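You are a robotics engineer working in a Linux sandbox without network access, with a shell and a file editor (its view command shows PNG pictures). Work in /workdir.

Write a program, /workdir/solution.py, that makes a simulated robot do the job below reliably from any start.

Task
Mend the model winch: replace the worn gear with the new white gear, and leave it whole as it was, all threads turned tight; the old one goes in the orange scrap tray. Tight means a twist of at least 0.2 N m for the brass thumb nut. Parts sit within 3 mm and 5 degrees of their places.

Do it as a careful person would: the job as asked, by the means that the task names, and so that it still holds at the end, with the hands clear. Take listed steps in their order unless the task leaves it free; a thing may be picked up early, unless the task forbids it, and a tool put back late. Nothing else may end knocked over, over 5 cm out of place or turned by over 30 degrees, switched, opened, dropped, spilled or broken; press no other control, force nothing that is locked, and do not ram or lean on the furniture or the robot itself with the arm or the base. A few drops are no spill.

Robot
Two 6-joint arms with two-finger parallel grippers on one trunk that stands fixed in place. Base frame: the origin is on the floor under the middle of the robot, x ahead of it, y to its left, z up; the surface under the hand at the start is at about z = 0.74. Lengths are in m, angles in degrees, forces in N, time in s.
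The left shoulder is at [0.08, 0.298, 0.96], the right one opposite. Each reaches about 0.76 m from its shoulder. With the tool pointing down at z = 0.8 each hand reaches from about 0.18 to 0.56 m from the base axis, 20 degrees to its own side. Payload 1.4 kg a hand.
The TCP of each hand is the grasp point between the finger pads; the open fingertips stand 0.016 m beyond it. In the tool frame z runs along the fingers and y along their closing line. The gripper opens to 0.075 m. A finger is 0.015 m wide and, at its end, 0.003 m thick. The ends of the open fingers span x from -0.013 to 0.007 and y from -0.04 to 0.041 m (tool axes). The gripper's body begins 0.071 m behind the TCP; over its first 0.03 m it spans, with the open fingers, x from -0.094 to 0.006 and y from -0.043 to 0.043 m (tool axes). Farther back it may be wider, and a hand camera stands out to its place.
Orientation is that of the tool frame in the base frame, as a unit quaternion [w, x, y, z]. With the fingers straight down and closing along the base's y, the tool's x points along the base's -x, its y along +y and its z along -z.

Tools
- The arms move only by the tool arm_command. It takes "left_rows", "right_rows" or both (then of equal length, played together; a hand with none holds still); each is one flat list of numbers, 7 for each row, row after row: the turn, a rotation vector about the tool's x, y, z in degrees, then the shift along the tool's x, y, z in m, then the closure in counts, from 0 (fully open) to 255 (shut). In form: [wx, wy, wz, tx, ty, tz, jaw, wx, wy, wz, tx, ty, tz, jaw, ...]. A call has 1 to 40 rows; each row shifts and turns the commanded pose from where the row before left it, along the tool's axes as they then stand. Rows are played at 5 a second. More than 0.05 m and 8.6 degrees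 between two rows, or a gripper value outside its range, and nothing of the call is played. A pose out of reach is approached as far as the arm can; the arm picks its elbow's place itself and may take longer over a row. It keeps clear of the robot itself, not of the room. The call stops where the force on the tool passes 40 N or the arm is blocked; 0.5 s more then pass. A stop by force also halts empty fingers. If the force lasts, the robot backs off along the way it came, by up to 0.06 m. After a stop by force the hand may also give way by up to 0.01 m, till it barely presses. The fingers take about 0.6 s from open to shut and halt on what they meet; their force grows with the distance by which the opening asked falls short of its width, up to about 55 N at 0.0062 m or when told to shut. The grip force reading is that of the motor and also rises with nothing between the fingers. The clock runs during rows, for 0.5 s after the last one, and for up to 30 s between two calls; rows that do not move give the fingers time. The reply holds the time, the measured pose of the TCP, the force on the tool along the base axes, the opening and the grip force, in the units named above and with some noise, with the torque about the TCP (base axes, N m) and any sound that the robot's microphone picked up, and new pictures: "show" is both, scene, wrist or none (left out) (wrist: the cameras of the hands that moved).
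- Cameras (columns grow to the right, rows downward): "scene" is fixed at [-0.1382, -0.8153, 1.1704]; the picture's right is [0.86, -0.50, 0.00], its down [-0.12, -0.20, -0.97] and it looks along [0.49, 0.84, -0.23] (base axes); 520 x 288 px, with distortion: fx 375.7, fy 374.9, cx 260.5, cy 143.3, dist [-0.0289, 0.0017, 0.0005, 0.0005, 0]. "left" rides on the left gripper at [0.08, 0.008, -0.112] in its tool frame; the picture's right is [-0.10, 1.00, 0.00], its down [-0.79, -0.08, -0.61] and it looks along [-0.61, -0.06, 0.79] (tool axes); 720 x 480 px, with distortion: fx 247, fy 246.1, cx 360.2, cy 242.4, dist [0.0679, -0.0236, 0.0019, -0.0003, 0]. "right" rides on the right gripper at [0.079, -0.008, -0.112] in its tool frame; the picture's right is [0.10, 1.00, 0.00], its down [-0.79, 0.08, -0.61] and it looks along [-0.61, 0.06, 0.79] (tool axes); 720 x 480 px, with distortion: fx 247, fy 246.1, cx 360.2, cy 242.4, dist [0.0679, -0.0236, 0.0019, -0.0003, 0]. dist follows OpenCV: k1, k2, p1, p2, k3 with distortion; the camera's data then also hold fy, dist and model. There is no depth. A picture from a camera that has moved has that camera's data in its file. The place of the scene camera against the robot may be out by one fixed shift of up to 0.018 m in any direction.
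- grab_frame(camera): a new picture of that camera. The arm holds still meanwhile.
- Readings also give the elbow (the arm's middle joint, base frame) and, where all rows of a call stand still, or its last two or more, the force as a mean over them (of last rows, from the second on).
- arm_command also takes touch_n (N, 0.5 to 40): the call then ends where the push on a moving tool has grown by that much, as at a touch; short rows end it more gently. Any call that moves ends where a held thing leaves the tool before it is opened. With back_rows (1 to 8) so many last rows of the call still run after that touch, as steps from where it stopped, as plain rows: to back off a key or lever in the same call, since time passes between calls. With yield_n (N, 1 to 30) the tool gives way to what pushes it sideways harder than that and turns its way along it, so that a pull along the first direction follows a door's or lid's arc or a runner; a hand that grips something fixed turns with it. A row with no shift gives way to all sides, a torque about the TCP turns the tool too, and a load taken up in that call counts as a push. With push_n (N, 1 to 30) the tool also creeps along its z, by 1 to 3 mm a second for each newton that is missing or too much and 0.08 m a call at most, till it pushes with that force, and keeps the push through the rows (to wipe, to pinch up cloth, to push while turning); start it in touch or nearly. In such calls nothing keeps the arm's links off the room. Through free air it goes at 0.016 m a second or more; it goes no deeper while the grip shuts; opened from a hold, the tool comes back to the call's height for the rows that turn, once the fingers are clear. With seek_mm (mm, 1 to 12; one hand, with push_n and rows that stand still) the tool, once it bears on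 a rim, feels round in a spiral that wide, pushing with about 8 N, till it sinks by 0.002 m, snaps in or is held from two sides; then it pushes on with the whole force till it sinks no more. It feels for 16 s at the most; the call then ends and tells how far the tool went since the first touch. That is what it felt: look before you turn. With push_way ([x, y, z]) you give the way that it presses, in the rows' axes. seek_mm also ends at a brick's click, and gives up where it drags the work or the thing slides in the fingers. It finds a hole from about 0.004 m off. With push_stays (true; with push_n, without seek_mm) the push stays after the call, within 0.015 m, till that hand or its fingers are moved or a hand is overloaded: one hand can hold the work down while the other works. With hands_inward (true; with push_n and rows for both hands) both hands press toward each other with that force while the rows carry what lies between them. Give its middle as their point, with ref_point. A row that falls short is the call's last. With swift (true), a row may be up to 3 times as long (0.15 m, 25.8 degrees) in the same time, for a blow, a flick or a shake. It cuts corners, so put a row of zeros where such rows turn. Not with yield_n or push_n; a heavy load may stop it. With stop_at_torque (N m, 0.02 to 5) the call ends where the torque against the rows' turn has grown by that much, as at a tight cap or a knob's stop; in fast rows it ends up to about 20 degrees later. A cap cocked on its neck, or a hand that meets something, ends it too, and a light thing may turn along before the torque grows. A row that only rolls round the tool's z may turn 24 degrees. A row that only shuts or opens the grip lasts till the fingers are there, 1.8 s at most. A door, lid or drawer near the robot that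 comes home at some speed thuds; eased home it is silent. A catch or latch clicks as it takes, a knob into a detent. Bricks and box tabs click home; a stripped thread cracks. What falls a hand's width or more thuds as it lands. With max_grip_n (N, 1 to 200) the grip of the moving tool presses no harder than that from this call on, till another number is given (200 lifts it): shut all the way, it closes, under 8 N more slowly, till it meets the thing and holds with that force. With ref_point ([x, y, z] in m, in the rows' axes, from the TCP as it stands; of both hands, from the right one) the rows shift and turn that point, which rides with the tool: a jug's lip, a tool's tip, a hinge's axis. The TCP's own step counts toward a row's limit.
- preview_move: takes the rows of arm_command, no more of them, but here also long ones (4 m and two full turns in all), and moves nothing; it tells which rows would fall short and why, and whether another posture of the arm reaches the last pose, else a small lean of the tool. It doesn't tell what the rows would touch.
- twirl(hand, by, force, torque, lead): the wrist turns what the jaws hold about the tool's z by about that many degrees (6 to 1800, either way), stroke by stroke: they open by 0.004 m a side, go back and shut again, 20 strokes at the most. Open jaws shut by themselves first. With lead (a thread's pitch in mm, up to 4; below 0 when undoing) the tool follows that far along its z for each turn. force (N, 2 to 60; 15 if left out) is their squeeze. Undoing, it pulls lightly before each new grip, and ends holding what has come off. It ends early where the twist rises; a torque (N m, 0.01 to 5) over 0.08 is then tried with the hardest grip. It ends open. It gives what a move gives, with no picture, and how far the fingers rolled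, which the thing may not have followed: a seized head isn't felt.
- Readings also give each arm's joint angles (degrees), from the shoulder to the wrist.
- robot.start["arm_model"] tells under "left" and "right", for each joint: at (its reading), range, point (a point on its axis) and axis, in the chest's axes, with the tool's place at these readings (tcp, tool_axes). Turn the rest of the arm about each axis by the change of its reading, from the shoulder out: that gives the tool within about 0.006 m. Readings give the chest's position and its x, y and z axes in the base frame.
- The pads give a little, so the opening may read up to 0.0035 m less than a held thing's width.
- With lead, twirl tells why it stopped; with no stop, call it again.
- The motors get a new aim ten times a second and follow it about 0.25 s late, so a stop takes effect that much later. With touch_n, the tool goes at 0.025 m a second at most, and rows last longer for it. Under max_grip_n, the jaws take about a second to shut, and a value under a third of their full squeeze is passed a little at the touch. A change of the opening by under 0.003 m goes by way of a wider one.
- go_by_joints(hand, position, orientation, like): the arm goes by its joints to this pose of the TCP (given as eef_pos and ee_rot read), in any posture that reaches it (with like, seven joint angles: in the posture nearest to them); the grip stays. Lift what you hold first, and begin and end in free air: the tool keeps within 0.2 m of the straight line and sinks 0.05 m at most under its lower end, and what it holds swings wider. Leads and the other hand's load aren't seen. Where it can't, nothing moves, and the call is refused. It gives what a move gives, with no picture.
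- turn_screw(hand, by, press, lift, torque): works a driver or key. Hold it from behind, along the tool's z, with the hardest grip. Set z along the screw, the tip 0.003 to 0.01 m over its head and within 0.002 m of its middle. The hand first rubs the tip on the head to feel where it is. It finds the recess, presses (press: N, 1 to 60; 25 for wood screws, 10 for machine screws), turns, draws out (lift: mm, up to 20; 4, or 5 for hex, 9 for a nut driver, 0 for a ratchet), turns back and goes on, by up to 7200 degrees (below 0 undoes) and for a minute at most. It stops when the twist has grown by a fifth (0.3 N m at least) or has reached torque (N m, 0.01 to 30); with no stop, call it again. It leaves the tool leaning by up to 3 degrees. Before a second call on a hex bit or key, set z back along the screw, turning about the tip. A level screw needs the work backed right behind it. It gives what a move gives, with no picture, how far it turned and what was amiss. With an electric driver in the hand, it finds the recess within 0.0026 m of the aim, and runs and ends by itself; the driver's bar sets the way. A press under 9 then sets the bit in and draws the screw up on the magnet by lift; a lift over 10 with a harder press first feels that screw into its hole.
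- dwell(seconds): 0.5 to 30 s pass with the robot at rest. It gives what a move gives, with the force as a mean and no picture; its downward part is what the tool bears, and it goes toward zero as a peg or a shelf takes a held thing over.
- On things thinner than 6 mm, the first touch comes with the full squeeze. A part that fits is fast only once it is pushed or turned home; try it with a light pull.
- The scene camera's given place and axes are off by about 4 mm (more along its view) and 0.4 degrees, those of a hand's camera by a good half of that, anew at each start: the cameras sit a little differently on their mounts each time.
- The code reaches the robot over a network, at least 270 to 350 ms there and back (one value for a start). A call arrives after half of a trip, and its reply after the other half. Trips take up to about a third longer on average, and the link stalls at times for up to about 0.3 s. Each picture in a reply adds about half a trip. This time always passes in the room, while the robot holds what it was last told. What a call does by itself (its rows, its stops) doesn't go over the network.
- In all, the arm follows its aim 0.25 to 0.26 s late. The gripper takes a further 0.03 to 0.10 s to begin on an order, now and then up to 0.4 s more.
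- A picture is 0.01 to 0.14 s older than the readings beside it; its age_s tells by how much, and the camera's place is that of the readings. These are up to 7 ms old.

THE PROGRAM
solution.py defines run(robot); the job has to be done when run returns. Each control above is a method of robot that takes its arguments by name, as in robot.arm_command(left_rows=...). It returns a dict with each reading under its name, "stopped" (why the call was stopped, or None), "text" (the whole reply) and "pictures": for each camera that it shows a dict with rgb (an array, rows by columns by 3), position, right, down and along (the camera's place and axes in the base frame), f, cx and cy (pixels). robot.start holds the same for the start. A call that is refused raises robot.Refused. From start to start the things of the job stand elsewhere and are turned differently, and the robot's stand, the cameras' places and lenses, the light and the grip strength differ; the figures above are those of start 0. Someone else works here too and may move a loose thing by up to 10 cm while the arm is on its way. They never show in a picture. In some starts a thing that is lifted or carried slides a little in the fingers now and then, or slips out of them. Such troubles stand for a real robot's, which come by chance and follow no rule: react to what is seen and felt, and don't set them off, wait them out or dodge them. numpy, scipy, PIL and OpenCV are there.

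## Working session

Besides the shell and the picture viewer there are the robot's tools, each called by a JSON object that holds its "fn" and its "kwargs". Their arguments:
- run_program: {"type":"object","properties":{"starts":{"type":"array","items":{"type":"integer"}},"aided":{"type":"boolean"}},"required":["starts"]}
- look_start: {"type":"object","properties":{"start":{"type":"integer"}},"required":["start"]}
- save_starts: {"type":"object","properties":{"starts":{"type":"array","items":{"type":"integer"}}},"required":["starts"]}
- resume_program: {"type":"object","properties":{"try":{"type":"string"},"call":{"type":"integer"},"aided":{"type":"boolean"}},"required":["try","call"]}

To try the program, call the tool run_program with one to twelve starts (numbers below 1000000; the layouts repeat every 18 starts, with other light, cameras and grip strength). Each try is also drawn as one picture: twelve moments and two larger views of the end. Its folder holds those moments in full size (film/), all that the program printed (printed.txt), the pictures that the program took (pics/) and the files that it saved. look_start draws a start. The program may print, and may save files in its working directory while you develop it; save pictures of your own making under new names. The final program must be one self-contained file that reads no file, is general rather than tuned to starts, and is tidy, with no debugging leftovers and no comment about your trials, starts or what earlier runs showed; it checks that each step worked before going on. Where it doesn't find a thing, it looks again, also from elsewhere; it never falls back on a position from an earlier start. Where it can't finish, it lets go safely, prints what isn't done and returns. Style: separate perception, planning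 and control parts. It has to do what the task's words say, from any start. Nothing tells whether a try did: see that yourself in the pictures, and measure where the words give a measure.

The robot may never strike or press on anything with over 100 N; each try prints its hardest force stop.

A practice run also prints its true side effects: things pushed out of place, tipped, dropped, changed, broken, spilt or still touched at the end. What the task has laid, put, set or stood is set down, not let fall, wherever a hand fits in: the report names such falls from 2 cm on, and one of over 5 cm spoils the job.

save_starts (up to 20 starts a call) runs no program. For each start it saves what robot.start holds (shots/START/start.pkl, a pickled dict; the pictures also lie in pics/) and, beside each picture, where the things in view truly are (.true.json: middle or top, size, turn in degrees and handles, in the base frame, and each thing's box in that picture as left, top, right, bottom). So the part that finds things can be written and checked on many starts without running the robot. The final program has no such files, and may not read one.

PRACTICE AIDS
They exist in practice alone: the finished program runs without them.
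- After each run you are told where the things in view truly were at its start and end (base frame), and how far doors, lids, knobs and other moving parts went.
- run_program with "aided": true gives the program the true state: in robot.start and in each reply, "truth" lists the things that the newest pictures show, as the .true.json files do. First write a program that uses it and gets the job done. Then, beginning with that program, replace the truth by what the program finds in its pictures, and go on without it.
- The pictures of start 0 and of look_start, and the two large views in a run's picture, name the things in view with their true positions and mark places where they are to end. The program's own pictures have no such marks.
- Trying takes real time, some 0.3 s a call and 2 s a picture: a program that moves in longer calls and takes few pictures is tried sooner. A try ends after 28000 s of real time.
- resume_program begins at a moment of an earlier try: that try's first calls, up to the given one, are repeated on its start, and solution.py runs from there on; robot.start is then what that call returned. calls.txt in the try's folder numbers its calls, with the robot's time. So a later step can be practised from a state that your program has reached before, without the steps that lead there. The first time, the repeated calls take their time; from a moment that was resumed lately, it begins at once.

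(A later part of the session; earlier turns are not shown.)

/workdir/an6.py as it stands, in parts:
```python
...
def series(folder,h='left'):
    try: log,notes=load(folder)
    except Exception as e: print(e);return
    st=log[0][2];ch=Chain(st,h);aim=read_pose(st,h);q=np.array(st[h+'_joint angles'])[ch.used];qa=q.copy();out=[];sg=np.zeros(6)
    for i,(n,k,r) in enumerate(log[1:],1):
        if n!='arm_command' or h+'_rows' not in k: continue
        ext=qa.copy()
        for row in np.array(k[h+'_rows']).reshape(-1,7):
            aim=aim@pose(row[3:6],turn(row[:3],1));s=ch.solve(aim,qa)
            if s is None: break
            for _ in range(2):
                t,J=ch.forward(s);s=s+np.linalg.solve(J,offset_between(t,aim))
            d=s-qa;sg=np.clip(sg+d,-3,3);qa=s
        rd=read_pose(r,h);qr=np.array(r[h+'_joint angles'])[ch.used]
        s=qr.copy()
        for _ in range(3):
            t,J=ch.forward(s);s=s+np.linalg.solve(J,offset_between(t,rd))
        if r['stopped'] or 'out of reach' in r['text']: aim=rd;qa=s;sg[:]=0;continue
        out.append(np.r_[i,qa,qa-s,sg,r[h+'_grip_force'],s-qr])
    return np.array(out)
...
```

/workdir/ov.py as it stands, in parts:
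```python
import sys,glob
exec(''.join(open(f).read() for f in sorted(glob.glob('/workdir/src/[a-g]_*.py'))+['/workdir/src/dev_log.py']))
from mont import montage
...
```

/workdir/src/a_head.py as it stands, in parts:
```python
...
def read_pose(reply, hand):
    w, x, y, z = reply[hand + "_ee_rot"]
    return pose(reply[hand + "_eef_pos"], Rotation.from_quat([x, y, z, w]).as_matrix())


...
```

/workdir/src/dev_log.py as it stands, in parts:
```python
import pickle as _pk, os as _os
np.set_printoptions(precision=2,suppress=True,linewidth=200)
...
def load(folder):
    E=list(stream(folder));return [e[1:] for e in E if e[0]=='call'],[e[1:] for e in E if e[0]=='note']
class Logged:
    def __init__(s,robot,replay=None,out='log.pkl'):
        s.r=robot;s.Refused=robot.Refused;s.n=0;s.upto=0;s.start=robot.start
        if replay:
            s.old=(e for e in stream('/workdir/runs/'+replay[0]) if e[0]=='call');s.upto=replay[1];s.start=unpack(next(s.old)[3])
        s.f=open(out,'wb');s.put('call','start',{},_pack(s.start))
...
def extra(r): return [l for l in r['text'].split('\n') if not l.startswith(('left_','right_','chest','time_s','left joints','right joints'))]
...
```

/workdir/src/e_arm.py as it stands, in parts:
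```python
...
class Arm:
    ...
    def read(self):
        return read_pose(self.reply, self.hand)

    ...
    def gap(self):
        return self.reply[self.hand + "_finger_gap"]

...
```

{"fn": "run_program", "kwargs": {"starts": [202,205,215,217,219,222,224,226,229,231,232,238]}}

```text
start 202: the program ran to its end; ended at 1501 s after 749 calls; force stops 0; side effects: none; picture: runs/036_start202/film.png
truly, at the start (base frame, m): white gear middle [0.443, 0.06, 0.765], turned -81.0 degrees; winch drum middle [0.53, 0.118, 0.798], turned -90.0 degrees; bearing bar middle [0.53, 0.135, 0.823], turned -90.0 degrees; brass thumb nut middle [0.53, 0.197, 0.834], turned -90.0 degrees; brass thumb nut middle [0.53, 0.073, 0.834], turned -90.0 degrees; worn gear middle [0.53, 0.151, 0.789], turned -90.0 degrees; orange scrap tray top [0.545, -0.065, 0.757], turned -90.0 degrees; winch repair board middle [0.49, 0.135, 0.75], turned -90.0 degrees; winch housing middle [0.53, 0.135, 0.796], turned -90.0 degrees; folded club t-shirt middle [0.49, -0.263, 0.771], turned -89.0 degrees; orange scrap tray middle [0.545, -0.065, 0.763], turned -90.0 degrees; folded club t-shirt middle [0.498, -0.258, 0.75], turned -91.0 degrees; winch leaflet middle [0.77, 0.312, 0.873], turned -96.0 degrees
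truly, at the end (base frame, m): white gear middle [0.53, 0.151, 0.789], turned -115.0 degrees; winch drum middle [0.53, 0.118, 0.798], turned -93.0 degrees; bearing bar middle [0.53, 0.135, 0.823], turned -91.0 degrees; brass thumb nut middle [0.531, 0.197, 0.834], turned -56.0 degrees; brass thumb nut middle [0.53, 0.073, 0.834], turned -145.0 degrees; worn gear middle [0.549, -0.068, 0.769], turned -120.0 degrees; orange scrap tray top [0.545, -0.065, 0.757], turned -90.0 degrees; folded club t-shirt middle [0.49, -0.263, 0.771], turned -89.0 degrees; folded club t-shirt middle [0.498, -0.258, 0.75], turned -91.0 degrees
The first thumb nut is down and tight, at a twist of 0.37 N m.
The second thumb nut is down and tight, at a twist of 0.39 N m.
Done: the winch is whole, with the white gear in it, and the worn gear lies in the tray.

start 205: the program ran to its end; ended at 1365 s after 671 calls; force stops 0; side effects: none; picture: runs/036_start205/film.png
truly, at the start (base frame, m): white gear middle [0.428, 0.189, 0.765], turned 44.0 degrees; winch drum middle [0.53, 0.168, 0.798], turned -90.0 degrees; bearing bar middle [0.53, 0.185, 0.823], turned -90.0 degrees; brass thumb nut middle [0.53, 0.247, 0.834], turned -90.0 degrees; brass thumb nut middle [0.53, 0.123, 0.834], turned -90.0 degrees; worn gear middle [0.53, 0.201, 0.789], turned -90.0 degrees; orange scrap tray top [0.441, 0.003, 0.757], turned -153.0 degrees; orange scrap tray middle [0.441, 0.003, 0.763], turned -153.0 degrees; winch repair board middle [0.49, 0.185, 0.75], turned -90.0 degrees; winch housing middle [0.53, 0.185, 0.796], turned -90.0 degrees; folded club t-shirt middle [0.49, -0.213, 0.771], turned -89.0 degrees; folded club t-shirt middle [0.498, -0.208,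 0.75], turned -91.0 degrees
truly, at the end (base frame, m): white gear middle [0.53, 0.201, 0.789], turned 39.0 degrees; winch drum middle [0.53, 0.168, 0.798], turned -95.0 degrees; bearing bar middle [0.53, 0.185, 0.823], turned -91.0 degrees; brass thumb nut middle [0.53, 0.247, 0.834], turned 74.0 degrees; brass thumb nut middle [0.53, 0.123, 0.834], turned -69.0 degrees; worn gear middle [0.442, 0.003, 0.769], turned -42.0 degrees; orange scrap tray top [0.441, 0.003, 0.757], turned -153.0 degrees; folded club t-shirt middle [0.49, -0.213, 0.771], turned -89.0 degrees; folded club t-shirt middle [0.498, -0.208, 0.75], turned -91.0 degrees; winch repair board middle [0.49, 0.185, 0.75], turned -90.0 degrees
The first thumb nut is down and tight, at a twist of 0.42 N m.
The second thumb nut is down and tight, at a twist of 0.53 N m.
Done: the winch is whole, with the white gear in it, and the worn gear lies in the tray.

start 215: the program ran to its end; ended at 1264 s after 594 calls; force stops 0; side effects: none; picture: runs/036_start215/film.png
truly, at the start (base frame, m): white gear middle [0.345, -0.242, 0.765], turned -97.0 degrees; winch drum middle [0.48, -0.032, 0.798], turned -90.0 degrees; bearing bar middle [0.48, -0.015, 0.823], turned -90.0 degrees; brass thumb nut middle [0.48, 0.047, 0.834], turned -90.0 degrees; brass thumb nut middle [0.48, -0.077, 0.834], turned -90.0 degrees; worn gear middle [0.48, 0.001, 0.789], turned -90.0 degrees; orange scrap tray top [0.495, -0.215, 0.757], turned -90.0 degrees; winch repair board middle [0.44, -0.015, 0.75], turned -90.0 degrees; winch housing middle [0.48, -0.015, 0.796], turned -90.0 degrees; orange scrap tray middle [0.495, -0.215, 0.763], turned -90.0 degrees; folded club t-shirt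 middle [0.44, -0.413, 0.771], turned -89.0 degrees; folded club t-shirt middle [0.448, -0.408, 0.75], turned -91.0 degrees
truly, at the end (base frame, m): white gear middle [0.48, 0.001, 0.789], turned 56.0 degrees; winch drum middle [0.48, -0.032, 0.798], turned -90.0 degrees; bearing bar middle [0.48, -0.015, 0.823], turned -91.0 degrees; brass thumb nut middle [0.481, 0.047, 0.834], turned -105.0 degrees; brass thumb nut middle [0.48, -0.077, 0.834], turned -38.0 degrees; worn gear middle [0.497, -0.215, 0.769], turned -170.0 degrees; orange scrap tray top [0.495, -0.215, 0.757], turned -90.0 degrees; folded club t-shirt middle [0.44, -0.413, 0.771], turned -89.0 degrees; folded club t-shirt middle [0.448, -0.408, 0.75], turned -91.0 degrees; orange scrap tray middle [0.495, -0.215, 0.763], turned -90.0 degrees
The first thumb nut is down and tight, at a twist of 0.45 N m.
The second thumb nut is down and tight, at a twist of 0.41 N m.
Done: the winch is whole, with the white gear in it, and the worn gear lies in the tray.

start 217: the program ran to its end; ended at 1140 s after 552 calls; force stops 0; side effects: none; picture: runs/036_start217/film.png
truly, at the start (base frame, m): white gear middle [0.349, 0.123, 0.765], turned 104.0 degrees; winch drum middle [0.48, 0.119, 0.798], turned -90.0 degrees; bearing bar middle [0.48, 0.135, 0.823], turned -90.0 degrees; brass thumb nut middle [0.48, 0.197, 0.834], turned -90.0 degrees; brass thumb nut middle [0.48, 0.073, 0.834], turned -90.0 degrees; worn gear middle [0.48, 0.152, 0.789], turned -90.0 degrees; orange scrap tray top [0.47, -0.043, 0.757], turned -80.0 degrees; winch repair board middle [0.44, 0.135, 0.75], turned -90.0 degrees; winch housing middle [0.48, 0.135, 0.796], turned -90.0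 degrees; orange scrap tray middle [0.47, -0.043, 0.763], turned -80.0 degrees; folded club t-shirt middle [0.44, -0.263, 0.771], turned -89.0 degrees; folded club t-shirt middle [0.448, -0.258, 0.75], turned -91.0 degrees
truly, at the end (base frame, m): white gear middle [0.48, 0.152, 0.789], turned 42.0 degrees; winch drum middle [0.48, 0.118, 0.798], turned -79.0 degrees; bearing bar middle [0.48, 0.135, 0.823], turned -91.0 degrees; brass thumb nut middle [0.48, 0.197, 0.834], turned -98.0 degrees; brass thumb nut middle [0.48, 0.073, 0.834], turned -44.0 degrees; worn gear middle [0.469, -0.046, 0.769], turned -41.0 degrees; orange scrap tray top [0.47, -0.043, 0.757], turned -80.0 degrees; folded club t-shirt middle [0.44, -0.263, 0.771], turned -89.0 degrees; folded club t-shirt middle [0.448, -0.258, 0.75], turned -91.0 degrees; winch repair board middle [0.44, 0.135, 0.75], turned -90.0 degrees
The first thumb nut is down and tight, at a twist of 0.50 N m.
The second thumb nut is down and tight, at a twist of 0.42 N m.
Done: the winch is whole, with the white gear in it, and the worn gear lies in the tray.

start 219: the program ran to its end; ended at 957 s after 506 calls; force stops 0; side effects: none; picture: runs/036_start219/film.png
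truly, at the start (base frame, m): white gear middle [0.327, 0.027, 0.765], turned -80.0 degrees; winch drum middle [0.48, 0.168, 0.798], turned -90.0 degrees; bearing bar middle [0.48, 0.185, 0.823], turned -90.0 degrees; brass thumb nut middle [0.48, 0.247, 0.834], turned -90.0 degrees; brass thumb nut middle [0.48, 0.123, 0.834], turned -90.0 degrees; worn gear middle [0.48, 0.201, 0.789], turned -90.0 degrees; orange scrap tray top [0.458, 0.018, 0.757], turned 81.0 degrees; orange scrap tray middle [0.458, 0.018, 0.763], turned 81.0 degrees; winch repair board middle [0.44, 0.185, 0.75], turned -90.0 degrees; winch housing middle [0.48, 0.185, 0.796], turned -90.0 degrees; folded club t-shirt middle [0.44, -0.213, 0.771], turned -89.0 degrees; folded club t-shirt middle [0.448, -0.208, 0.75], turned -91.0 degrees
truly, at the end (base frame, m): white gear middle [0.48, 0.202, 0.789], turned -119.0 degrees; winch drum middle [0.48, 0.169, 0.798], turned -90.0 degrees; bearing bar middle [0.48, 0.185, 0.823], turned -91.0 degrees; brass thumb nut middle [0.481, 0.247, 0.834], turned -118.0 degrees; brass thumb nut middle [0.48, 0.123, 0.834], turned -53.0 degrees; worn gear middle [0.458, 0.021, 0.769], turned -25.0 degrees; orange scrap tray top [0.458, 0.018, 0.757], turned 81.0 degrees; folded club t-shirt middle [0.44, -0.213, 0.771], turned -89.0 degrees; folded club t-shirt middle [0.448, -0.208, 0.75], turned -91.0 degrees; winch repair board middle [0.44, 0.185, 0.75], turned -90.0 degrees; winch housing middle [0.48, 0.185, 0.796], turned -90.0 degrees
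Once more, as the first thumb nut slipped in the fingers.
The first thumb nut is down and tight, at a twist of 0.43 N m.
The second thumb nut is down and tight, at a twist of 0.46 N m.
Done: the winch is whole, with the white gear in it, and the worn gear lies in the tray.

start 222: the program ran to its end; ended at 1144 s after 569 calls; force stops 0; side effects: none; picture: runs/036_start222/film.png
truly, at the start (base frame, m): white gear middle [0.254, -0.018, 0.765], turned -123.0 degrees; winch drum middle [0.43, 0.068, 0.798], turned -90.0 degrees; bearing bar middle [0.43, 0.085, 0.823], turned -90.0 degrees; brass thumb nut middle [0.43, 0.147, 0.834], turned -90.0 degrees; brass thumb nut middle [0.43, 0.023, 0.834], turned -90.0 degrees; worn gear middle [0.43, 0.101, 0.789], turned -90.0 degrees; orange scrap tray top [0.428, -0.074, 0.757], turned -34.0 degrees; winch housing middle [0.43, 0.085, 0.796], turned -90.0 degrees; winch repair board middle [0.39, 0.085, 0.75], turned -90.0 degrees; orange scrap tray middle [0.428, -0.074, 0.763], turned -34.0 degrees; winch leaflet middle [0.653, 0.285, 0.873], turned -92.0 degrees; folded club t-shirt middle [0.39, -0.313, 0.771], turned -89.0 degrees; folded club t-shirt middle [0.398, -0.308, 0.75], turned -91.0 degrees
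truly, at the end (base frame, m): white gear middle [0.43, 0.102, 0.789], turned -110.0 degrees; winch drum middle [0.43, 0.069, 0.798], turned -77.0 degrees; bearing bar middle [0.43, 0.085, 0.823], turned -90.0 degrees; brass thumb nut middle [0.43, 0.147, 0.834], turned -97.0 degrees; brass thumb nut middle [0.43, 0.023, 0.834], turned -117.0 degrees; worn gear middle [0.429, -0.076, 0.769], turned -45.0 degrees; orange scrap tray top [0.428, -0.074, 0.757], turned -34.0 degrees; folded club t-shirt middle [0.39, -0.313, 0.771], turned -89.0 degrees; folded club t-shirt middle [0.398, -0.308, 0.75], turned -91.0 degrees
The first thumb nut is down and tight, at a twist of 0.39 N m.
The second thumb nut is down and tight, at a twist of 0.44 N m.
Done: the winch is whole, with the white gear in it, and the worn gear lies in the tray.

start 224: the program ran to its end; ended at 1129 s after 556 calls; force stops 0; side effects: none; picture: runs/036_start224/film.png
truly, at the start (base frame, m): white gear middle [0.505, 0.039, 0.765], turned 19.0 degrees; winch drum middle [0.43, 0.069, 0.798], turned -90.0 degrees; bearing bar middle [0.43, 0.085, 0.823], turned -90.0 degrees; brass thumb nut middle [0.43, 0.147, 0.834], turned -90.0 degrees; brass thumb nut middle [0.43, 0.023, 0.834], turned -90.0 degrees; worn gear middle [0.43, 0.102, 0.789], turned -90.0 degrees; orange scrap tray top [0.449, -0.093, 0.757], turned -107.0 degrees; orange scrap tray middle [0.449, -0.093, 0.763], turned -107.0 degrees; winch housing middle [0.43, 0.085, 0.796], turned -90.0 degrees; winch repair board middle [0.39, 0.085, 0.75], turned -90.0 degrees; folded club t-shirt middle [0.39, -0.313, 0.771], turned -89.0 degrees; folded club t-shirt middle [0.398, -0.308,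 0.75], turned -91.0 degrees; winch leaflet middle [0.678, 0.241, 0.873], turned -96.0 degrees; teal club t-shirt middle [0.704, -0.106, 0.775], its own corners (two of the hem, then the upper outer ends) [[0.73, -0.149, 0.741], [0.693, -0.11, 0.741], [0.729, 0.004, 0.741], [0.738, -0.077, 0.741]], the middle of its top edge [0.723, -0.083, 0.806], 16% lying open
truly, at the end (base frame, m): white gear middle [0.43, 0.101, 0.789], turned -62.0 degrees; winch drum middle [0.43, 0.069, 0.798], turned -93.0 degrees; bearing bar middle [0.43, 0.085, 0.823], turned -91.0 degrees; brass thumb nut middle [0.43, 0.147, 0.834], turned -105.0 degrees; brass thumb nut middle [0.43, 0.023, 0.834], turned -137.0 degrees; worn gear middle [0.45, -0.094, 0.769], turned -58.0 degrees; orange scrap tray top [0.449, -0.093, 0.757], turned -107.0 degrees; folded club t-shirt middle [0.39, -0.313, 0.771], turned -89.0 degrees; folded club t-shirt middle [0.398, -0.308, 0.75], turned -91.0 degrees; winch repair board middle [0.39, 0.085, 0.75], turned -90.0 degrees
The first thumb nut is down and tight, at a twist of 0.46 N m.
The second thumb nut is down and tight, at a twist of 0.41 N m.
Done: the winch is whole, with the white gear in it, and the worn gear lies in the tray.

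start 226: the program ran to its end; ended at 1156 s after 553 calls; force stops 0; side effects: none; picture: runs/036_start226/film.png
truly, at the start (base frame, m): white gear middle [0.265, -0.037, 0.765], turned -42.0 degrees; winch drum middle [0.43, 0.018, 0.798], turned -90.0 degrees; bearing bar middle [0.43, 0.035, 0.823], turned -90.0 degrees; brass thumb nut middle [0.43, 0.097, 0.834], turned -90.0 degrees; brass thumb nut middle [0.43, -0.027, 0.834], turned -90.0 degrees; worn gear middle [0.43, 0.051, 0.789], turned -90.0 degrees; orange scrap tray top [0.423, -0.148, 0.757], turned 16.0 degrees; winch housing middle [0.43, 0.035, 0.796], turned -90.0 degrees; winch repair board middle [0.39, 0.035, 0.75], turned -90.0 degrees; orange scrap tray middle [0.423, -0.148, 0.763], turned 16.0 degrees; winch leaflet middle [0.645, 0.187, 0.873], turned -91.0 degrees; folded club t-shirt middle [0.39, -0.363, 0.771], turned -89.0 degrees; folded club t-shirt middle [0.398, -0.358, 0.75], turned -91.0 degrees
truly, at the end (base frame, m): white gear middle [0.43, 0.052, 0.789], turned -72.0 degrees; winch drum middle [0.43, 0.019, 0.798], turned -78.0 degrees; bearing bar middle [0.43, 0.035, 0.823], turned -91.0 degrees; brass thumb nut middle [0.43, 0.097, 0.834], turned -111.0 degrees; brass thumb nut middle [0.43, -0.027, 0.834], turned -39.0 degrees; worn gear middle [0.423, -0.15, 0.769], turned -166.0 degrees; orange scrap tray top [0.423, -0.148, 0.757], turned 16.0 degrees; folded club t-shirt middle [0.39, -0.363, 0.771], turned -89.0 degrees; folded club t-shirt middle [0.398, -0.358, 0.75], turned -91.0 degrees; orange scrap tray middle [0.423, -0.148, 0.763], turned 16.0 degrees
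Once more, as the first thumb nut slipped in the fingers.
The first thumb nut is down and tight, at a twist of 0.44 N m.
The second thumb nut is down and tight, at a twist of 0.48 N m.
Done: the winch is whole, with the white gear in it, and the worn gear lies in the tray.

start 229: the program ran to its end; ended at 1090 s after 573 calls; force stops 0; side effects: none; picture: runs/036_start229/film.png
truly, at the start (base frame, m): white gear middle [0.302, -0.021, 0.765], turned -62.0 degrees; winch drum middle [0.43, -0.031, 0.798], turned -90.0 degrees; bearing bar middle [0.43, -0.015, 0.823], turned -90.0 degrees; brass thumb nut middle [0.43, 0.047, 0.834], turned -90.0 degrees; brass thumb nut middle [0.43, -0.077, 0.834], turned -90.0 degrees; worn gear middle [0.43, 0.002, 0.789], turned -90.0 degrees; orange scrap tray top [0.288, -0.178, 0.757], turned 66.0 degrees; orange scrap tray middle [0.288, -0.178, 0.763], turned 66.0 degrees; winch repair board middle [0.39, -0.015, 0.75], turned -90.0 degrees; winch housing middle [0.43, -0.015, 0.796], turned -90.0 degrees; folded club t-shirt middle [0.39, -0.413, 0.771], turned -89.0 degrees; folded club t-shirt middle [0.398, -0.408, 0.75], turned -91.0 degrees
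truly, at the end (base frame, m): white gear middle [0.43, 0.002, 0.789], turned -24.0 degrees; winch drum middle [0.43, -0.031, 0.798], turned -106.0 degrees; bearing bar middle [0.43, -0.015, 0.823], turned -90.0 degrees; brass thumb nut middle [0.43, 0.047, 0.834], turned 176.0 degrees; brass thumb nut middle [0.43, -0.077, 0.834], turned -102.0 degrees; worn gear middle [0.287, -0.181, 0.769], turned 177.0 degrees; orange scrap tray top [0.288, -0.178, 0.757], turned 66.0 degrees; folded club t-shirt middle [0.39, -0.413, 0.771], turned -89.0 degrees; folded club t-shirt middle [0.398, -0.408, 0.75], turned -91.0 degrees; orange scrap tray middle [0.288, -0.178, 0.763], turned 66.0 degrees
Once more, as the first thumb nut slipped in the fingers.
Once more, as the bearing bar does not get down.
The first thumb nut is down and tight, at a twist of 0.50 N m.
The second thumb nut is down and tight, at a twist of 0.50 N m.
Done: the winch is whole, with the white gear in it, and the worn gear lies in the tray.

start 231: the program ran to its end; ended at 1176 s after 560 calls; force stops 0; side effects: none; picture: runs/036_start231/film.png
truly, at the start (base frame, m): white gear middle [0.355, -0.132, 0.765], turned 99.0 degrees; winch drum middle [0.43, 0.018, 0.798], turned -90.0 degrees; bearing bar middle [0.43, 0.035, 0.823], turned -90.0 degrees; brass thumb nut middle [0.43, 0.097, 0.834], turned -90.0 degrees; brass thumb nut middle [0.43, -0.027, 0.834], turned -90.0 degrees; worn gear middle [0.43, 0.051, 0.789], turned -90.0 degrees; orange scrap tray top [0.445, -0.165, 0.757], turned -90.0 degrees; winch housing middle [0.43, 0.035, 0.796], turned -90.0 degrees; winch repair board middle [0.39, 0.035, 0.75], turned -90.0 degrees; orange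 scrap tray middle [0.445, -0.165, 0.763], turned -90.0 degrees; folded club t-shirt middle [0.39, -0.363, 0.771], turned -89.0 degrees; folded club t-shirt middle [0.398, -0.358, 0.75], turned -91.0 degrees; winch leaflet middle [0.711, 0.219, 0.873], turned -98.0 degrees
truly, at the end (base frame, m): white gear middle [0.43, 0.052, 0.789], turned 69.0 degrees; winch drum middle [0.43, 0.019, 0.798], turned -81.0 degrees; bearing bar middle [0.43, 0.035, 0.823], turned -90.0 degrees; brass thumb nut middle [0.43, 0.097, 0.834], turned -92.0 degrees; brass thumb nut middle [0.43, -0.027, 0.834], turned 21.0 degrees; worn gear middle [0.445, -0.163, 0.769], turned -141.0 degrees; orange scrap tray top [0.445, -0.165, 0.757], turned -90.0 degrees; folded club t-shirt middle [0.39, -0.363, 0.771], turned -89.0 degrees; folded club t-shirt middle [0.398, -0.358, 0.75], turned -91.0 degrees; orange scrap tray middle [0.445, -0.165, 0.763], turned -90.0 degrees
The first thumb nut is down and tight, at a twist of 0.41 N m.
The second thumb nut is down and tight, at a twist of 0.46 N m.
Done: the winch is whole, with the white gear in it, and the worn gear lies in the tray.

start 232: the program ran to its end; ended at 978 s after 499 calls; force stops 0; side effects: none; picture: runs/036_start232/film.png
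truly, at the start (base frame, m): white gear middle [0.409, 0.311, 0.765], turned -148.0 degrees; winch drum middle [0.48, 0.168, 0.798], turned -90.0 degrees; bearing bar middle [0.48, 0.185, 0.823], turned -90.0 degrees; brass thumb nut middle [0.48, 0.247, 0.834], turned -90.0 degrees; brass thumb nut middle [0.48, 0.123, 0.834], turned -90.0 degrees; worn gear middle [0.48, 0.201, 0.789], turned -90.0 degrees; orange scrap tray top [0.458, -0.007, 0.757], turned -34.0 degrees; orange scrap tray middle [0.458, -0.007, 0.763], turned -34.0 degrees; winch repair board middle [0.44, 0.185, 0.75], turned -90.0 degrees; winch housing middle [0.48, 0.185, 0.796], turned -90.0 degrees; folded club t-shirt middle [0.44, -0.213, 0.771], turned -89.0 degrees; folded club t-shirt middle [0.448, -0.208, 0.75], turned -91.0 degrees
truly, at the end (base frame, m): white gear middle [0.48, 0.202, 0.789], turned 114.0 degrees; winch drum middle [0.48, 0.168, 0.798], turned -91.0 degrees; bearing bar middle [0.48, 0.185, 0.823], turned -90.0 degrees; brass thumb nut middle [0.48, 0.247, 0.834], turned -90.0 degrees; brass thumb nut middle [0.48, 0.123, 0.834], turned 171.0 degrees; worn gear middle [0.462, -0.006, 0.769], turned -34.0 degrees; orange scrap tray top [0.458, -0.007, 0.757], turned -34.0 degrees; folded club t-shirt middle [0.44, -0.213, 0.771], turned -89.0 degrees; folded club t-shirt middle [0.448, -0.208, 0.75], turned -91.0 degrees; winch repair board middle [0.44, 0.185, 0.75], turned -90.0 degrees; winch housing middle [0.48, 0.185, 0.796], turned -90.0 degrees
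The first thumb nut is down and tight, at a twist of 0.39 N m.
The second thumb nut is down and tight, at a twist of 0.44 N m.
Done: the winch is whole, with the white gear in it, and the worn gear lies in the tray.

start 238: the program ran to its end; ended at 1401 s after 720 calls; force stops 0; side effects: none; picture: runs/036_start238/film.png
truly, at the start (base frame, m): white gear middle [0.443, 0.06, 0.765], turned -81.0 degrees; winch drum middle [0.53, 0.119, 0.798], turned -90.0 degrees; bearing bar middle [0.53, 0.135, 0.823], turned -90.0 degrees; brass thumb nut middle [0.53, 0.197, 0.834], turned -90.0 degrees; brass thumb nut middle [0.53, 0.073, 0.834], turned -90.0 degrees; worn gear middle [0.53, 0.152, 0.789], turned -90.0 degrees; orange scrap tray top [0.545, -0.065, 0.757], turned -90.0 degrees; orange scrap tray middle [0.545, -0.065, 0.763], turned -90.0 degrees; winch repair board middle [0.49, 0.135, 0.75], turned -90.0 degrees; winch housing middle [0.53, 0.135, 0.796], turned -90.0 degrees; folded club t-shirt middle [0.49, -0.263, 0.771], turned -89.0 degrees; folded club t-shirt middle [0.498, -0.258, 0.75], turned -91.0 degrees
truly, at the end (base frame, m): white gear middle [0.53, 0.152, 0.789], turned -131.0 degrees; winch drum middle [0.53, 0.119, 0.798], turned -93.0 degrees; bearing bar middle [0.53, 0.135, 0.823], turned -90.0 degrees; brass thumb nut middle [0.53, 0.197, 0.834], turned -159.0 degrees; brass thumb nut middle [0.53, 0.073, 0.834], turned 154.0 degrees; worn gear middle [0.55, -0.067, 0.769], turned -110.0 degrees; orange scrap tray top [0.545, -0.065, 0.757], turned -90.0 degrees; folded club t-shirt middle [0.49, -0.263, 0.771], turned -89.0 degrees; folded club t-shirt middle [0.498, -0.258, 0.75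], turned -91.0 degrees
The first thumb nut is down and tight, at a twist of 0.34 N m.
The second thumb nut is down and tight, at a twist of 0.46 N m.
Done: the winch is whole, with the white gear in it, and the worn gear lies in the tray.
```

```bash
cd /workdir; cat > /tmp/sl.py <<'E'
exec(open('/workdir/src/dev_log.py').read().replace('import pickle as _pk','import numpy as np,cv2,pickle as _pk'))
for f,a,b,h in (('035_start148',209,219,'left'),('035_start35',160,171,'right'),('035_start13',56,68,'left')):
    C,N=load('/workdir/runs/'+f)
    for i in range(a,b+1):
        n,k,r=C[i];rows=k.get(h+'_rows',[])
        nut=[(t['centre'],t['tilt']) for t in r.get('truth') or [] if 'nut' in t['name']]
        print(i,n,len(rows)//7,{x:y for x,y in k.items() if 'rows' not in x},r['time_s'],r[h+'_eef_pos'],r[h+'_finger_gap'],r[h+'_grip_force'],r['stopped'],[l for l in extra(r) if 'picture' not in l and l.strip()][:2])
    print()
E
python3 /tmp/sl.py | cut -c1-260
```

```text
209 arm_command 11 {'max_grip_n': 30, 'swift': False} 488.7 [0.5243, 0.0786, 0.8443] 0.0247 26.7 None []
210 arm_command 2 {'show': 'wrist'} 490.0 [0.5246, 0.0788, 0.8426] 0.0247 25.7 None []
211 arm_command 6 {'show': 'wrist'} 492.3 [0.5244, 0.0787, 0.8466] 0.0247 26.3 None []
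212 arm_command 1 {} 493.7 [0.5224, 0.08, 0.8493] 0.0247 26.0 None []
213 arm_command 1 {} 494.8 [0.5242, 0.079, 0.8572] 0.0247 26.0 None []Traceback (most recent call last):
  File "/tmp/sl.py", line 7, in <module>
    print(i,n,len(rows)//7,{x:y for x,y in k.items() if 'rows' not in x},r['time_s'],r[h+'_eef_pos'],r[h+'_finger_gap'],r[h+'_grip_force'],r['stopped'],[l for l in extra(r) if 'picture' not in l and l.strip()][:2])
                                                                         ~^^^^^^^^^^
KeyError: 'time_s'
```

View /workdir/runs/036_start229/film.png

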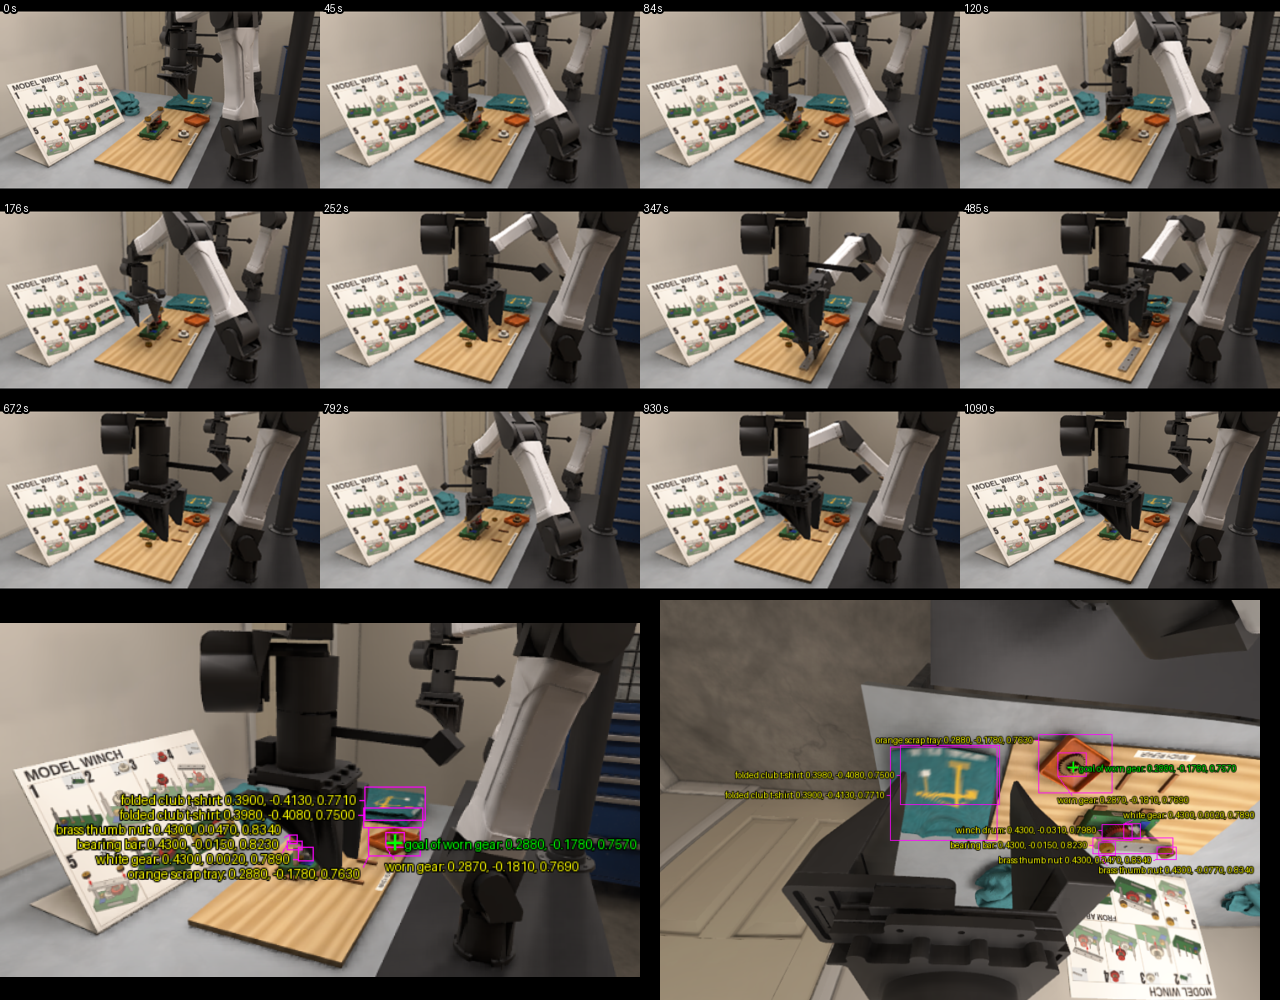

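```bash
cd /workdir; sed -i "s/n,k,r=C\[i\];/n,k,r=C[i]\n        if 'time_s' not in r: continue\n        /" /tmp/sl.py; python3 /tmp/sl.py | cut -c1-260; sed -n 135,175p runs/036_start229/calls.txt | tr '\n' ';'; ls runs/036_start229/pics | grep right.png | tr '\n' ' ' | cut -c1-900
```

```text
209 arm_command 11 {'max_grip_n': 30, 'swift': False} 488.7 [0.5243, 0.0786, 0.8443] 0.0247 26.7 None []
210 arm_command 2 {'show': 'wrist'} 490.0 [0.5246, 0.0788, 0.8426] 0.0247 25.7 None []
211 arm_command 6 {'show': 'wrist'} 492.3 [0.5244, 0.0787, 0.8466] 0.0247 26.3 None []
212 arm_command 1 {} 493.7 [0.5224, 0.08, 0.8493] 0.0247 26.0 None []
213 arm_command 1 {} 494.8 [0.5242, 0.079, 0.8572] 0.0247 26.0 None []
215 arm_command 1 {} 496.6 [0.5241, 0.0793, 0.8615] 0.0247 26.5 None []
216 arm_command 5 {'show': 'wrist'} 498.6 [0.4601, 0.012, 0.8484] 0.0247 26.3 None []
217 arm_command 6 {} 501.6 [0.4621, 0.0096, 0.7909] 0.0 41.1 stopped in row 6 (left hand): the held thing left the tool; the commanded pose is now the measured one ['stopped in row 6 (left hand): the held thing left the tool; the commanded pose is now the meas
218 arm_command 3 {} 503.0 [0.4621, 0.0097, 0.7908] 0.0 40.8 None []
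219 arm_command 1 {} 504.3 [0.4622, 0.0099, 0.7908] 0.0191 0.1 None []

161 arm_command 27 {'max_grip_n': 30, 'swift': False} 401.1 [0.4816, -0.082, 0.8514] 0.0249 25.5 None []
162 arm_command 2 {'show': 'wrist'} 402.3 [0.4816, -0.0819, 0.8512] 0.0249 25.3 None []
163 arm_command 6 {'show': 'wrist'} 404.6 [0.4811, -0.0817, 0.8583] 0.0249 25.8 None []
164 arm_command 1 {} 406.1 [0.4795, -0.081, 0.8602] 0.0249 25.6 None []
165 arm_command 1 {} 407.1 [0.4815, -0.0819, 0.8642] 0.0249 25.3 None []
167 arm_command 1 {} 408.9 [0.4797, -0.0834, 0.8683] 0.0249 25.2 None []
168 arm_command 19 {'show': 'wrist'} 413.5 [0.4074, -0.1407, 0.8543] 0.0249 25.7 None []
169 arm_command 5 {} 416.2 [0.408, -0.1405, 0.8007] 0.0 27.2 stopped in row 5 (right hand): the held thing left the tool; the commanded pose is now the measured one ['stopped in row 5 (right hand): the held thing left the tool; the commanded pose is now the me
170 arm_command 3 {} 417.6 [0.4088, -0.1403, 0.8014] 0.0 27.4 None []
171 arm_command 1 {} 418.9 [0.4088, -0.1403, 0.8014] 0.0189 0.0 None []

56 arm_command 13 {'max_grip_n': 30, 'swift': True} 146.2 [0.4286, 0.0477, 0.8521] 0.0252 25.7 None []
57 arm_command 2 {'show': 'wrist'} 147.6 [0.4284, 0.0476, 0.8516] 0.0253 25.4 None []
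58 arm_command 6 {'show': 'wrist'} 149.9 [0.4283, 0.0474, 0.8605] 0.0253 25.6 None []
59 arm_command 1 {} 151.3 [0.4283, 0.0474, 0.8605] 0.0253 26.0 None []
61 arm_command 1 {} 153.2 [0.4277, 0.0472, 0.8679] 0.0253 25.6 None []
62 arm_command 1 {} 154.3 [0.4269, 0.0473, 0.87] 0.0253 25.2 None []
63 arm_command 7 {'show': 'wrist'} 156.6 [0.3939, 0.1132, 0.877] 0.0252 25.4 None []
64 arm_command 8 {} 159.4 [0.3944, 0.1116, 0.796] 0.0252 26.0 None []
66 arm_command 8 {'show': 'wrist'} 162.8 [0.3949, 0.1113, 0.7713] 0.0252 25.5 None []
67 arm_command 1 {} 164.1 [0.3947, 0.1112, 0.7714] 0.0252 25.4 None []
68 arm_command 1 {} 165.4 [0.3945, 0.1108, 0.7714] 0.0448 0.0 None []

135 303.0 s arm_command;136 303.3 s grab_frame;137 306.2 s arm_command;138 307.5 s arm_command;139 308.7 s arm_command;140 310.5 s arm_command;141 312.9 s arm_command;142 318.1 s arm_command;143 319.6 s arm_command;144 320.6 s arm_command;145 320.9 s grab_frame;146 322.4 s arm_command;147 323.4 s arm_command;148 323.7 s grab_frame;149 325.9 s arm_command;150 327.1 s arm_command;151 329.4 s arm_command;152 331.1 s arm_command;153 332.1 s arm_command;154 332.4 s grab_frame;155 333.8 s arm_command;156 336.8 s arm_command;157 339.6 s arm_command;158 340.6 s arm_command;159 341.7 s arm_command;160 342.7 s arm_command;161 343.0 s grab_frame;162 347.4 s arm_command;163 349.6 s arm_command;164 351.8 s arm_command;165 354.0 s arm_command;166 357.1 s arm_command;167 358.1 s arm_command;168 359.3 s arm_command;169 361.3 s arm_command;170 362.3 s arm_command;171 363.4 s arm_command;172 363.6 s grab_frame;173 368.0 s arm_command;174 370.3 s arm_command;175 372.4 s arm_command;000_right.png 007_right.png 106_right.png 111_right.png 113_right.png 116_right.png 122_right.png 126_right.png 132_right.png 135_right.png 139_right.png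 143_right.png 148_right.png 151_right.png 155_right.png 157_right.png 158_right.png 161_right.png 164_right.png 167_right.png 168_right.png 171_right.png 174_right.png 177_right.png 180_right.png 182_right.png 183_right.png 187_right.png 189_right.png 194_right.png 195_right.png 197_right.png 198_right.png 199_right.png 202_right.png 206_right.png 207_right.png 209_right.png 210_right.png 211_right.png 214_right.png 217_right.png 221_right.png 224_right.png 230_right.png 233_right.png 235_right.png 236_right.png 240_right.png 242_right.png 245_right.png 246_right.png 249_right.png 251_right.png 255_right.png 258_right.png 260_right.png 261_right.png 264_right.png 266_right.png 270_right.png 271_right.png 274_right.png 276_right.png 279_
```

```bash
cd /workdir; python3 - <<'E'
import json,cv2,numpy as np
ims=[]
for n in (157,158,161,164,167,168,171,174,177,180,182,183):
    f='runs/036_start229/pics/%03d_right'%n;d=json.load(open(f+'.json'));print(n,d['position'],d['along'])
    im=cv2.imread(f+'.png')[40:380,120:600].copy();cv2.putText(im,str(n),(5,25),0,.8,(0,0,255),2);ims.append(im)
cv2.imwrite('v/a.png',cv2.resize(np.vstack([np.hstack(ims[i:i+4]) for i in (0,4,8)]),None,fx=.8,fy=.8))
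E
```

```text
157 [0.4181, -0.1555, 0.9668] [0.0903, 0.6021, -0.7933]
158 [0.4187, -0.1561, 0.9734] [0.0914, 0.6015, -0.7935]
161 [0.4189, -0.1567, 0.9795] [0.0888, 0.5994, -0.7955]
164 [0.3097, -0.1632, 0.9759] [0.5948, 0.1211, -0.7947]
167 [0.3065, -0.1638, 0.9111] [0.5971, 0.1148, -0.7939]
168 [0.3071, -0.1635, 0.8885] [0.5957, 0.1138, -0.7951]
171 [0.3071, -0.1644, 0.9107] [0.5915, 0.1111, -0.7987]
174 [0.433, -0.13, 0.9538] [-0.0511, 0.7977, -0.6009]
177 [0.438, -0.1254, 0.9342] [-0.0627, 0.8049, -0.5901]
180 [0.4371, -0.1244, 0.9237] [-0.0617, 0.8058, -0.589]
182 [0.4378, -0.1247, 0.9211] [-0.0591, 0.8071, -0.5874]
183 [0.4375, -0.1248, 0.9264] [-0.0609, 0.8047, -0.5906]
```

View /workdir/v/a.png

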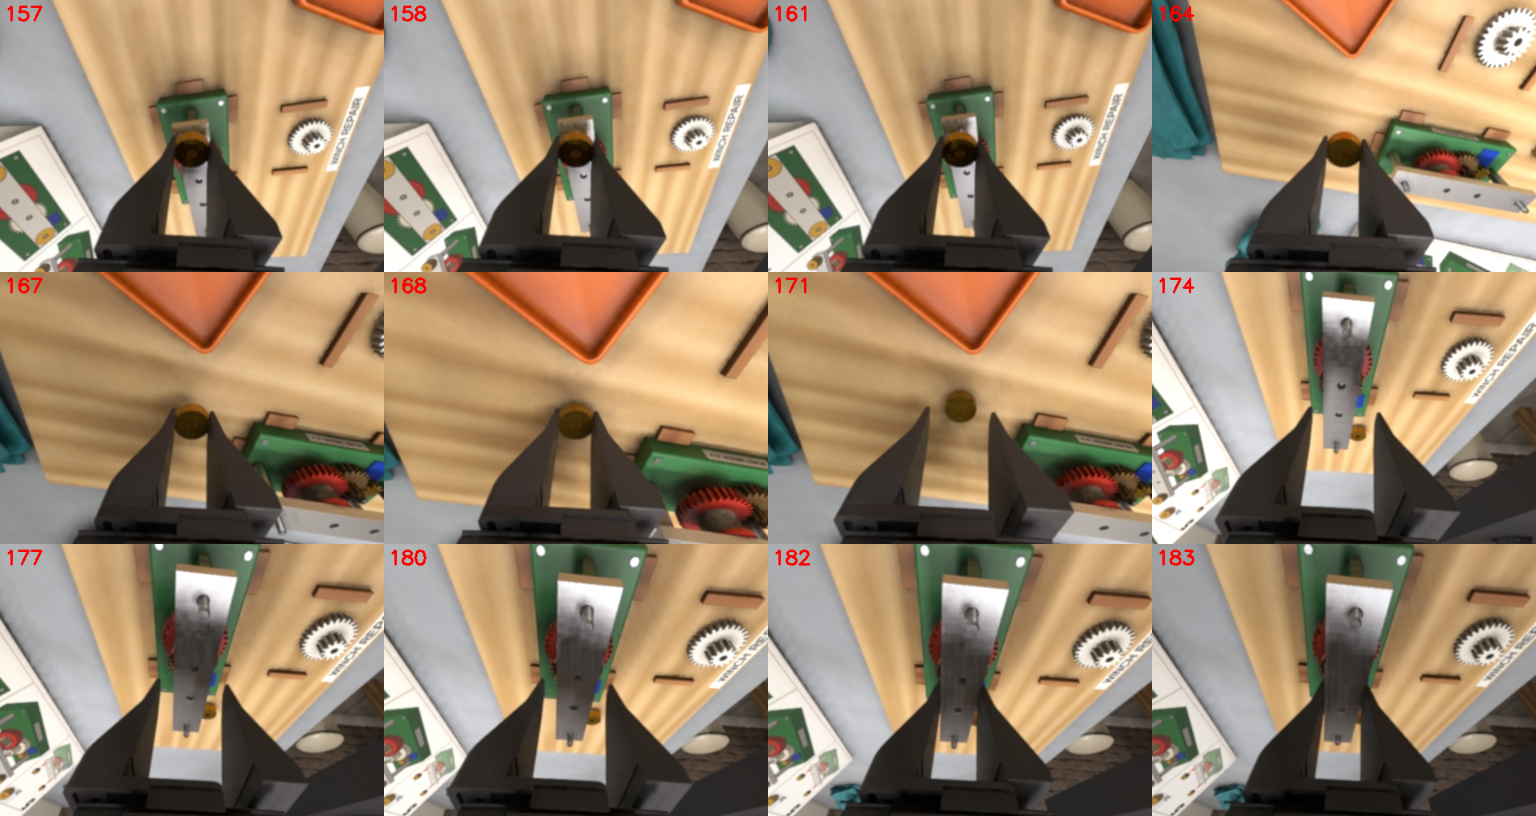

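```bash
cd /workdir; python3 - <<'E'
import json,cv2,numpy as np
ims=[]
for n in (187,189,194,195,197,198,199,202,206,207,209,210):
    f='runs/036_start229/pics/%03d_right'%n;d=json.load(open(f+'.json'));print(n,d['position'],d['along'],d['right'])
    im=cv2.imread(f+'.png')[0:400,80:640].copy();cv2.putText(im,str(n),(5,25),0,.8,(0,0,255),2);ims.append(im)
cv2.imwrite('v/a.png',cv2.resize(np.vstack([np.hstack(ims[i:i+4]) for i in (0,4,8)]),None,fx=.75,fy=.75))
E
```

```text
187 [0.4376, -0.1256, 0.9499] [-0.0644, 0.8022, -0.5936] [-0.9953, -0.0948, -0.0202]
189 [0.2966, 0.0448, 0.9164] [-0.0669, 0.8017, -0.594] [-0.9944, -0.1019, -0.0255]
194 [0.2964, 0.0467, 0.8768] [-0.058, 0.8036, -0.5925] [-0.995, -0.0954, -0.0321]
195 [0.2959, 0.0473, 0.8626] [-0.0571, 0.8066, -0.5884] [-0.9949, -0.0954, -0.0341]
197 [0.2962, 0.0472, 0.8627] [-0.0571, 0.8063, -0.5887] [-0.9949, -0.0951, -0.0336]
198 [0.2964, 0.047, 0.8623] [-0.0563, 0.8061, -0.5891] [-0.995, -0.0942, -0.0337]
199 [0.2963, 0.047, 0.8622] [-0.0563, 0.8062, -0.589] [-0.995, -0.0942, -0.0337]
202 [0.2971, 0.0485, 0.9175] [-0.0603, 0.8025, -0.5936] [-0.9949, -0.0968, -0.0298]
206 [0.2972, 0.0499, 0.8821] [-0.0551, 0.8151, -0.5767] [-0.995, -0.0935, -0.037]
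207 [0.2979, 0.0501, 0.861] [-0.0529, 0.8163, -0.5751] [-0.9951, -0.0917, -0.0386]
209 [0.2979, 0.0501, 0.861] [-0.0529, 0.8164, -0.575] [-0.9951, -0.0916, -0.0386]
210 [0.2979, 0.0503, 0.861] [-0.054, 0.8152, -0.5766] [-0.9951, -0.0921, -0.037]
```

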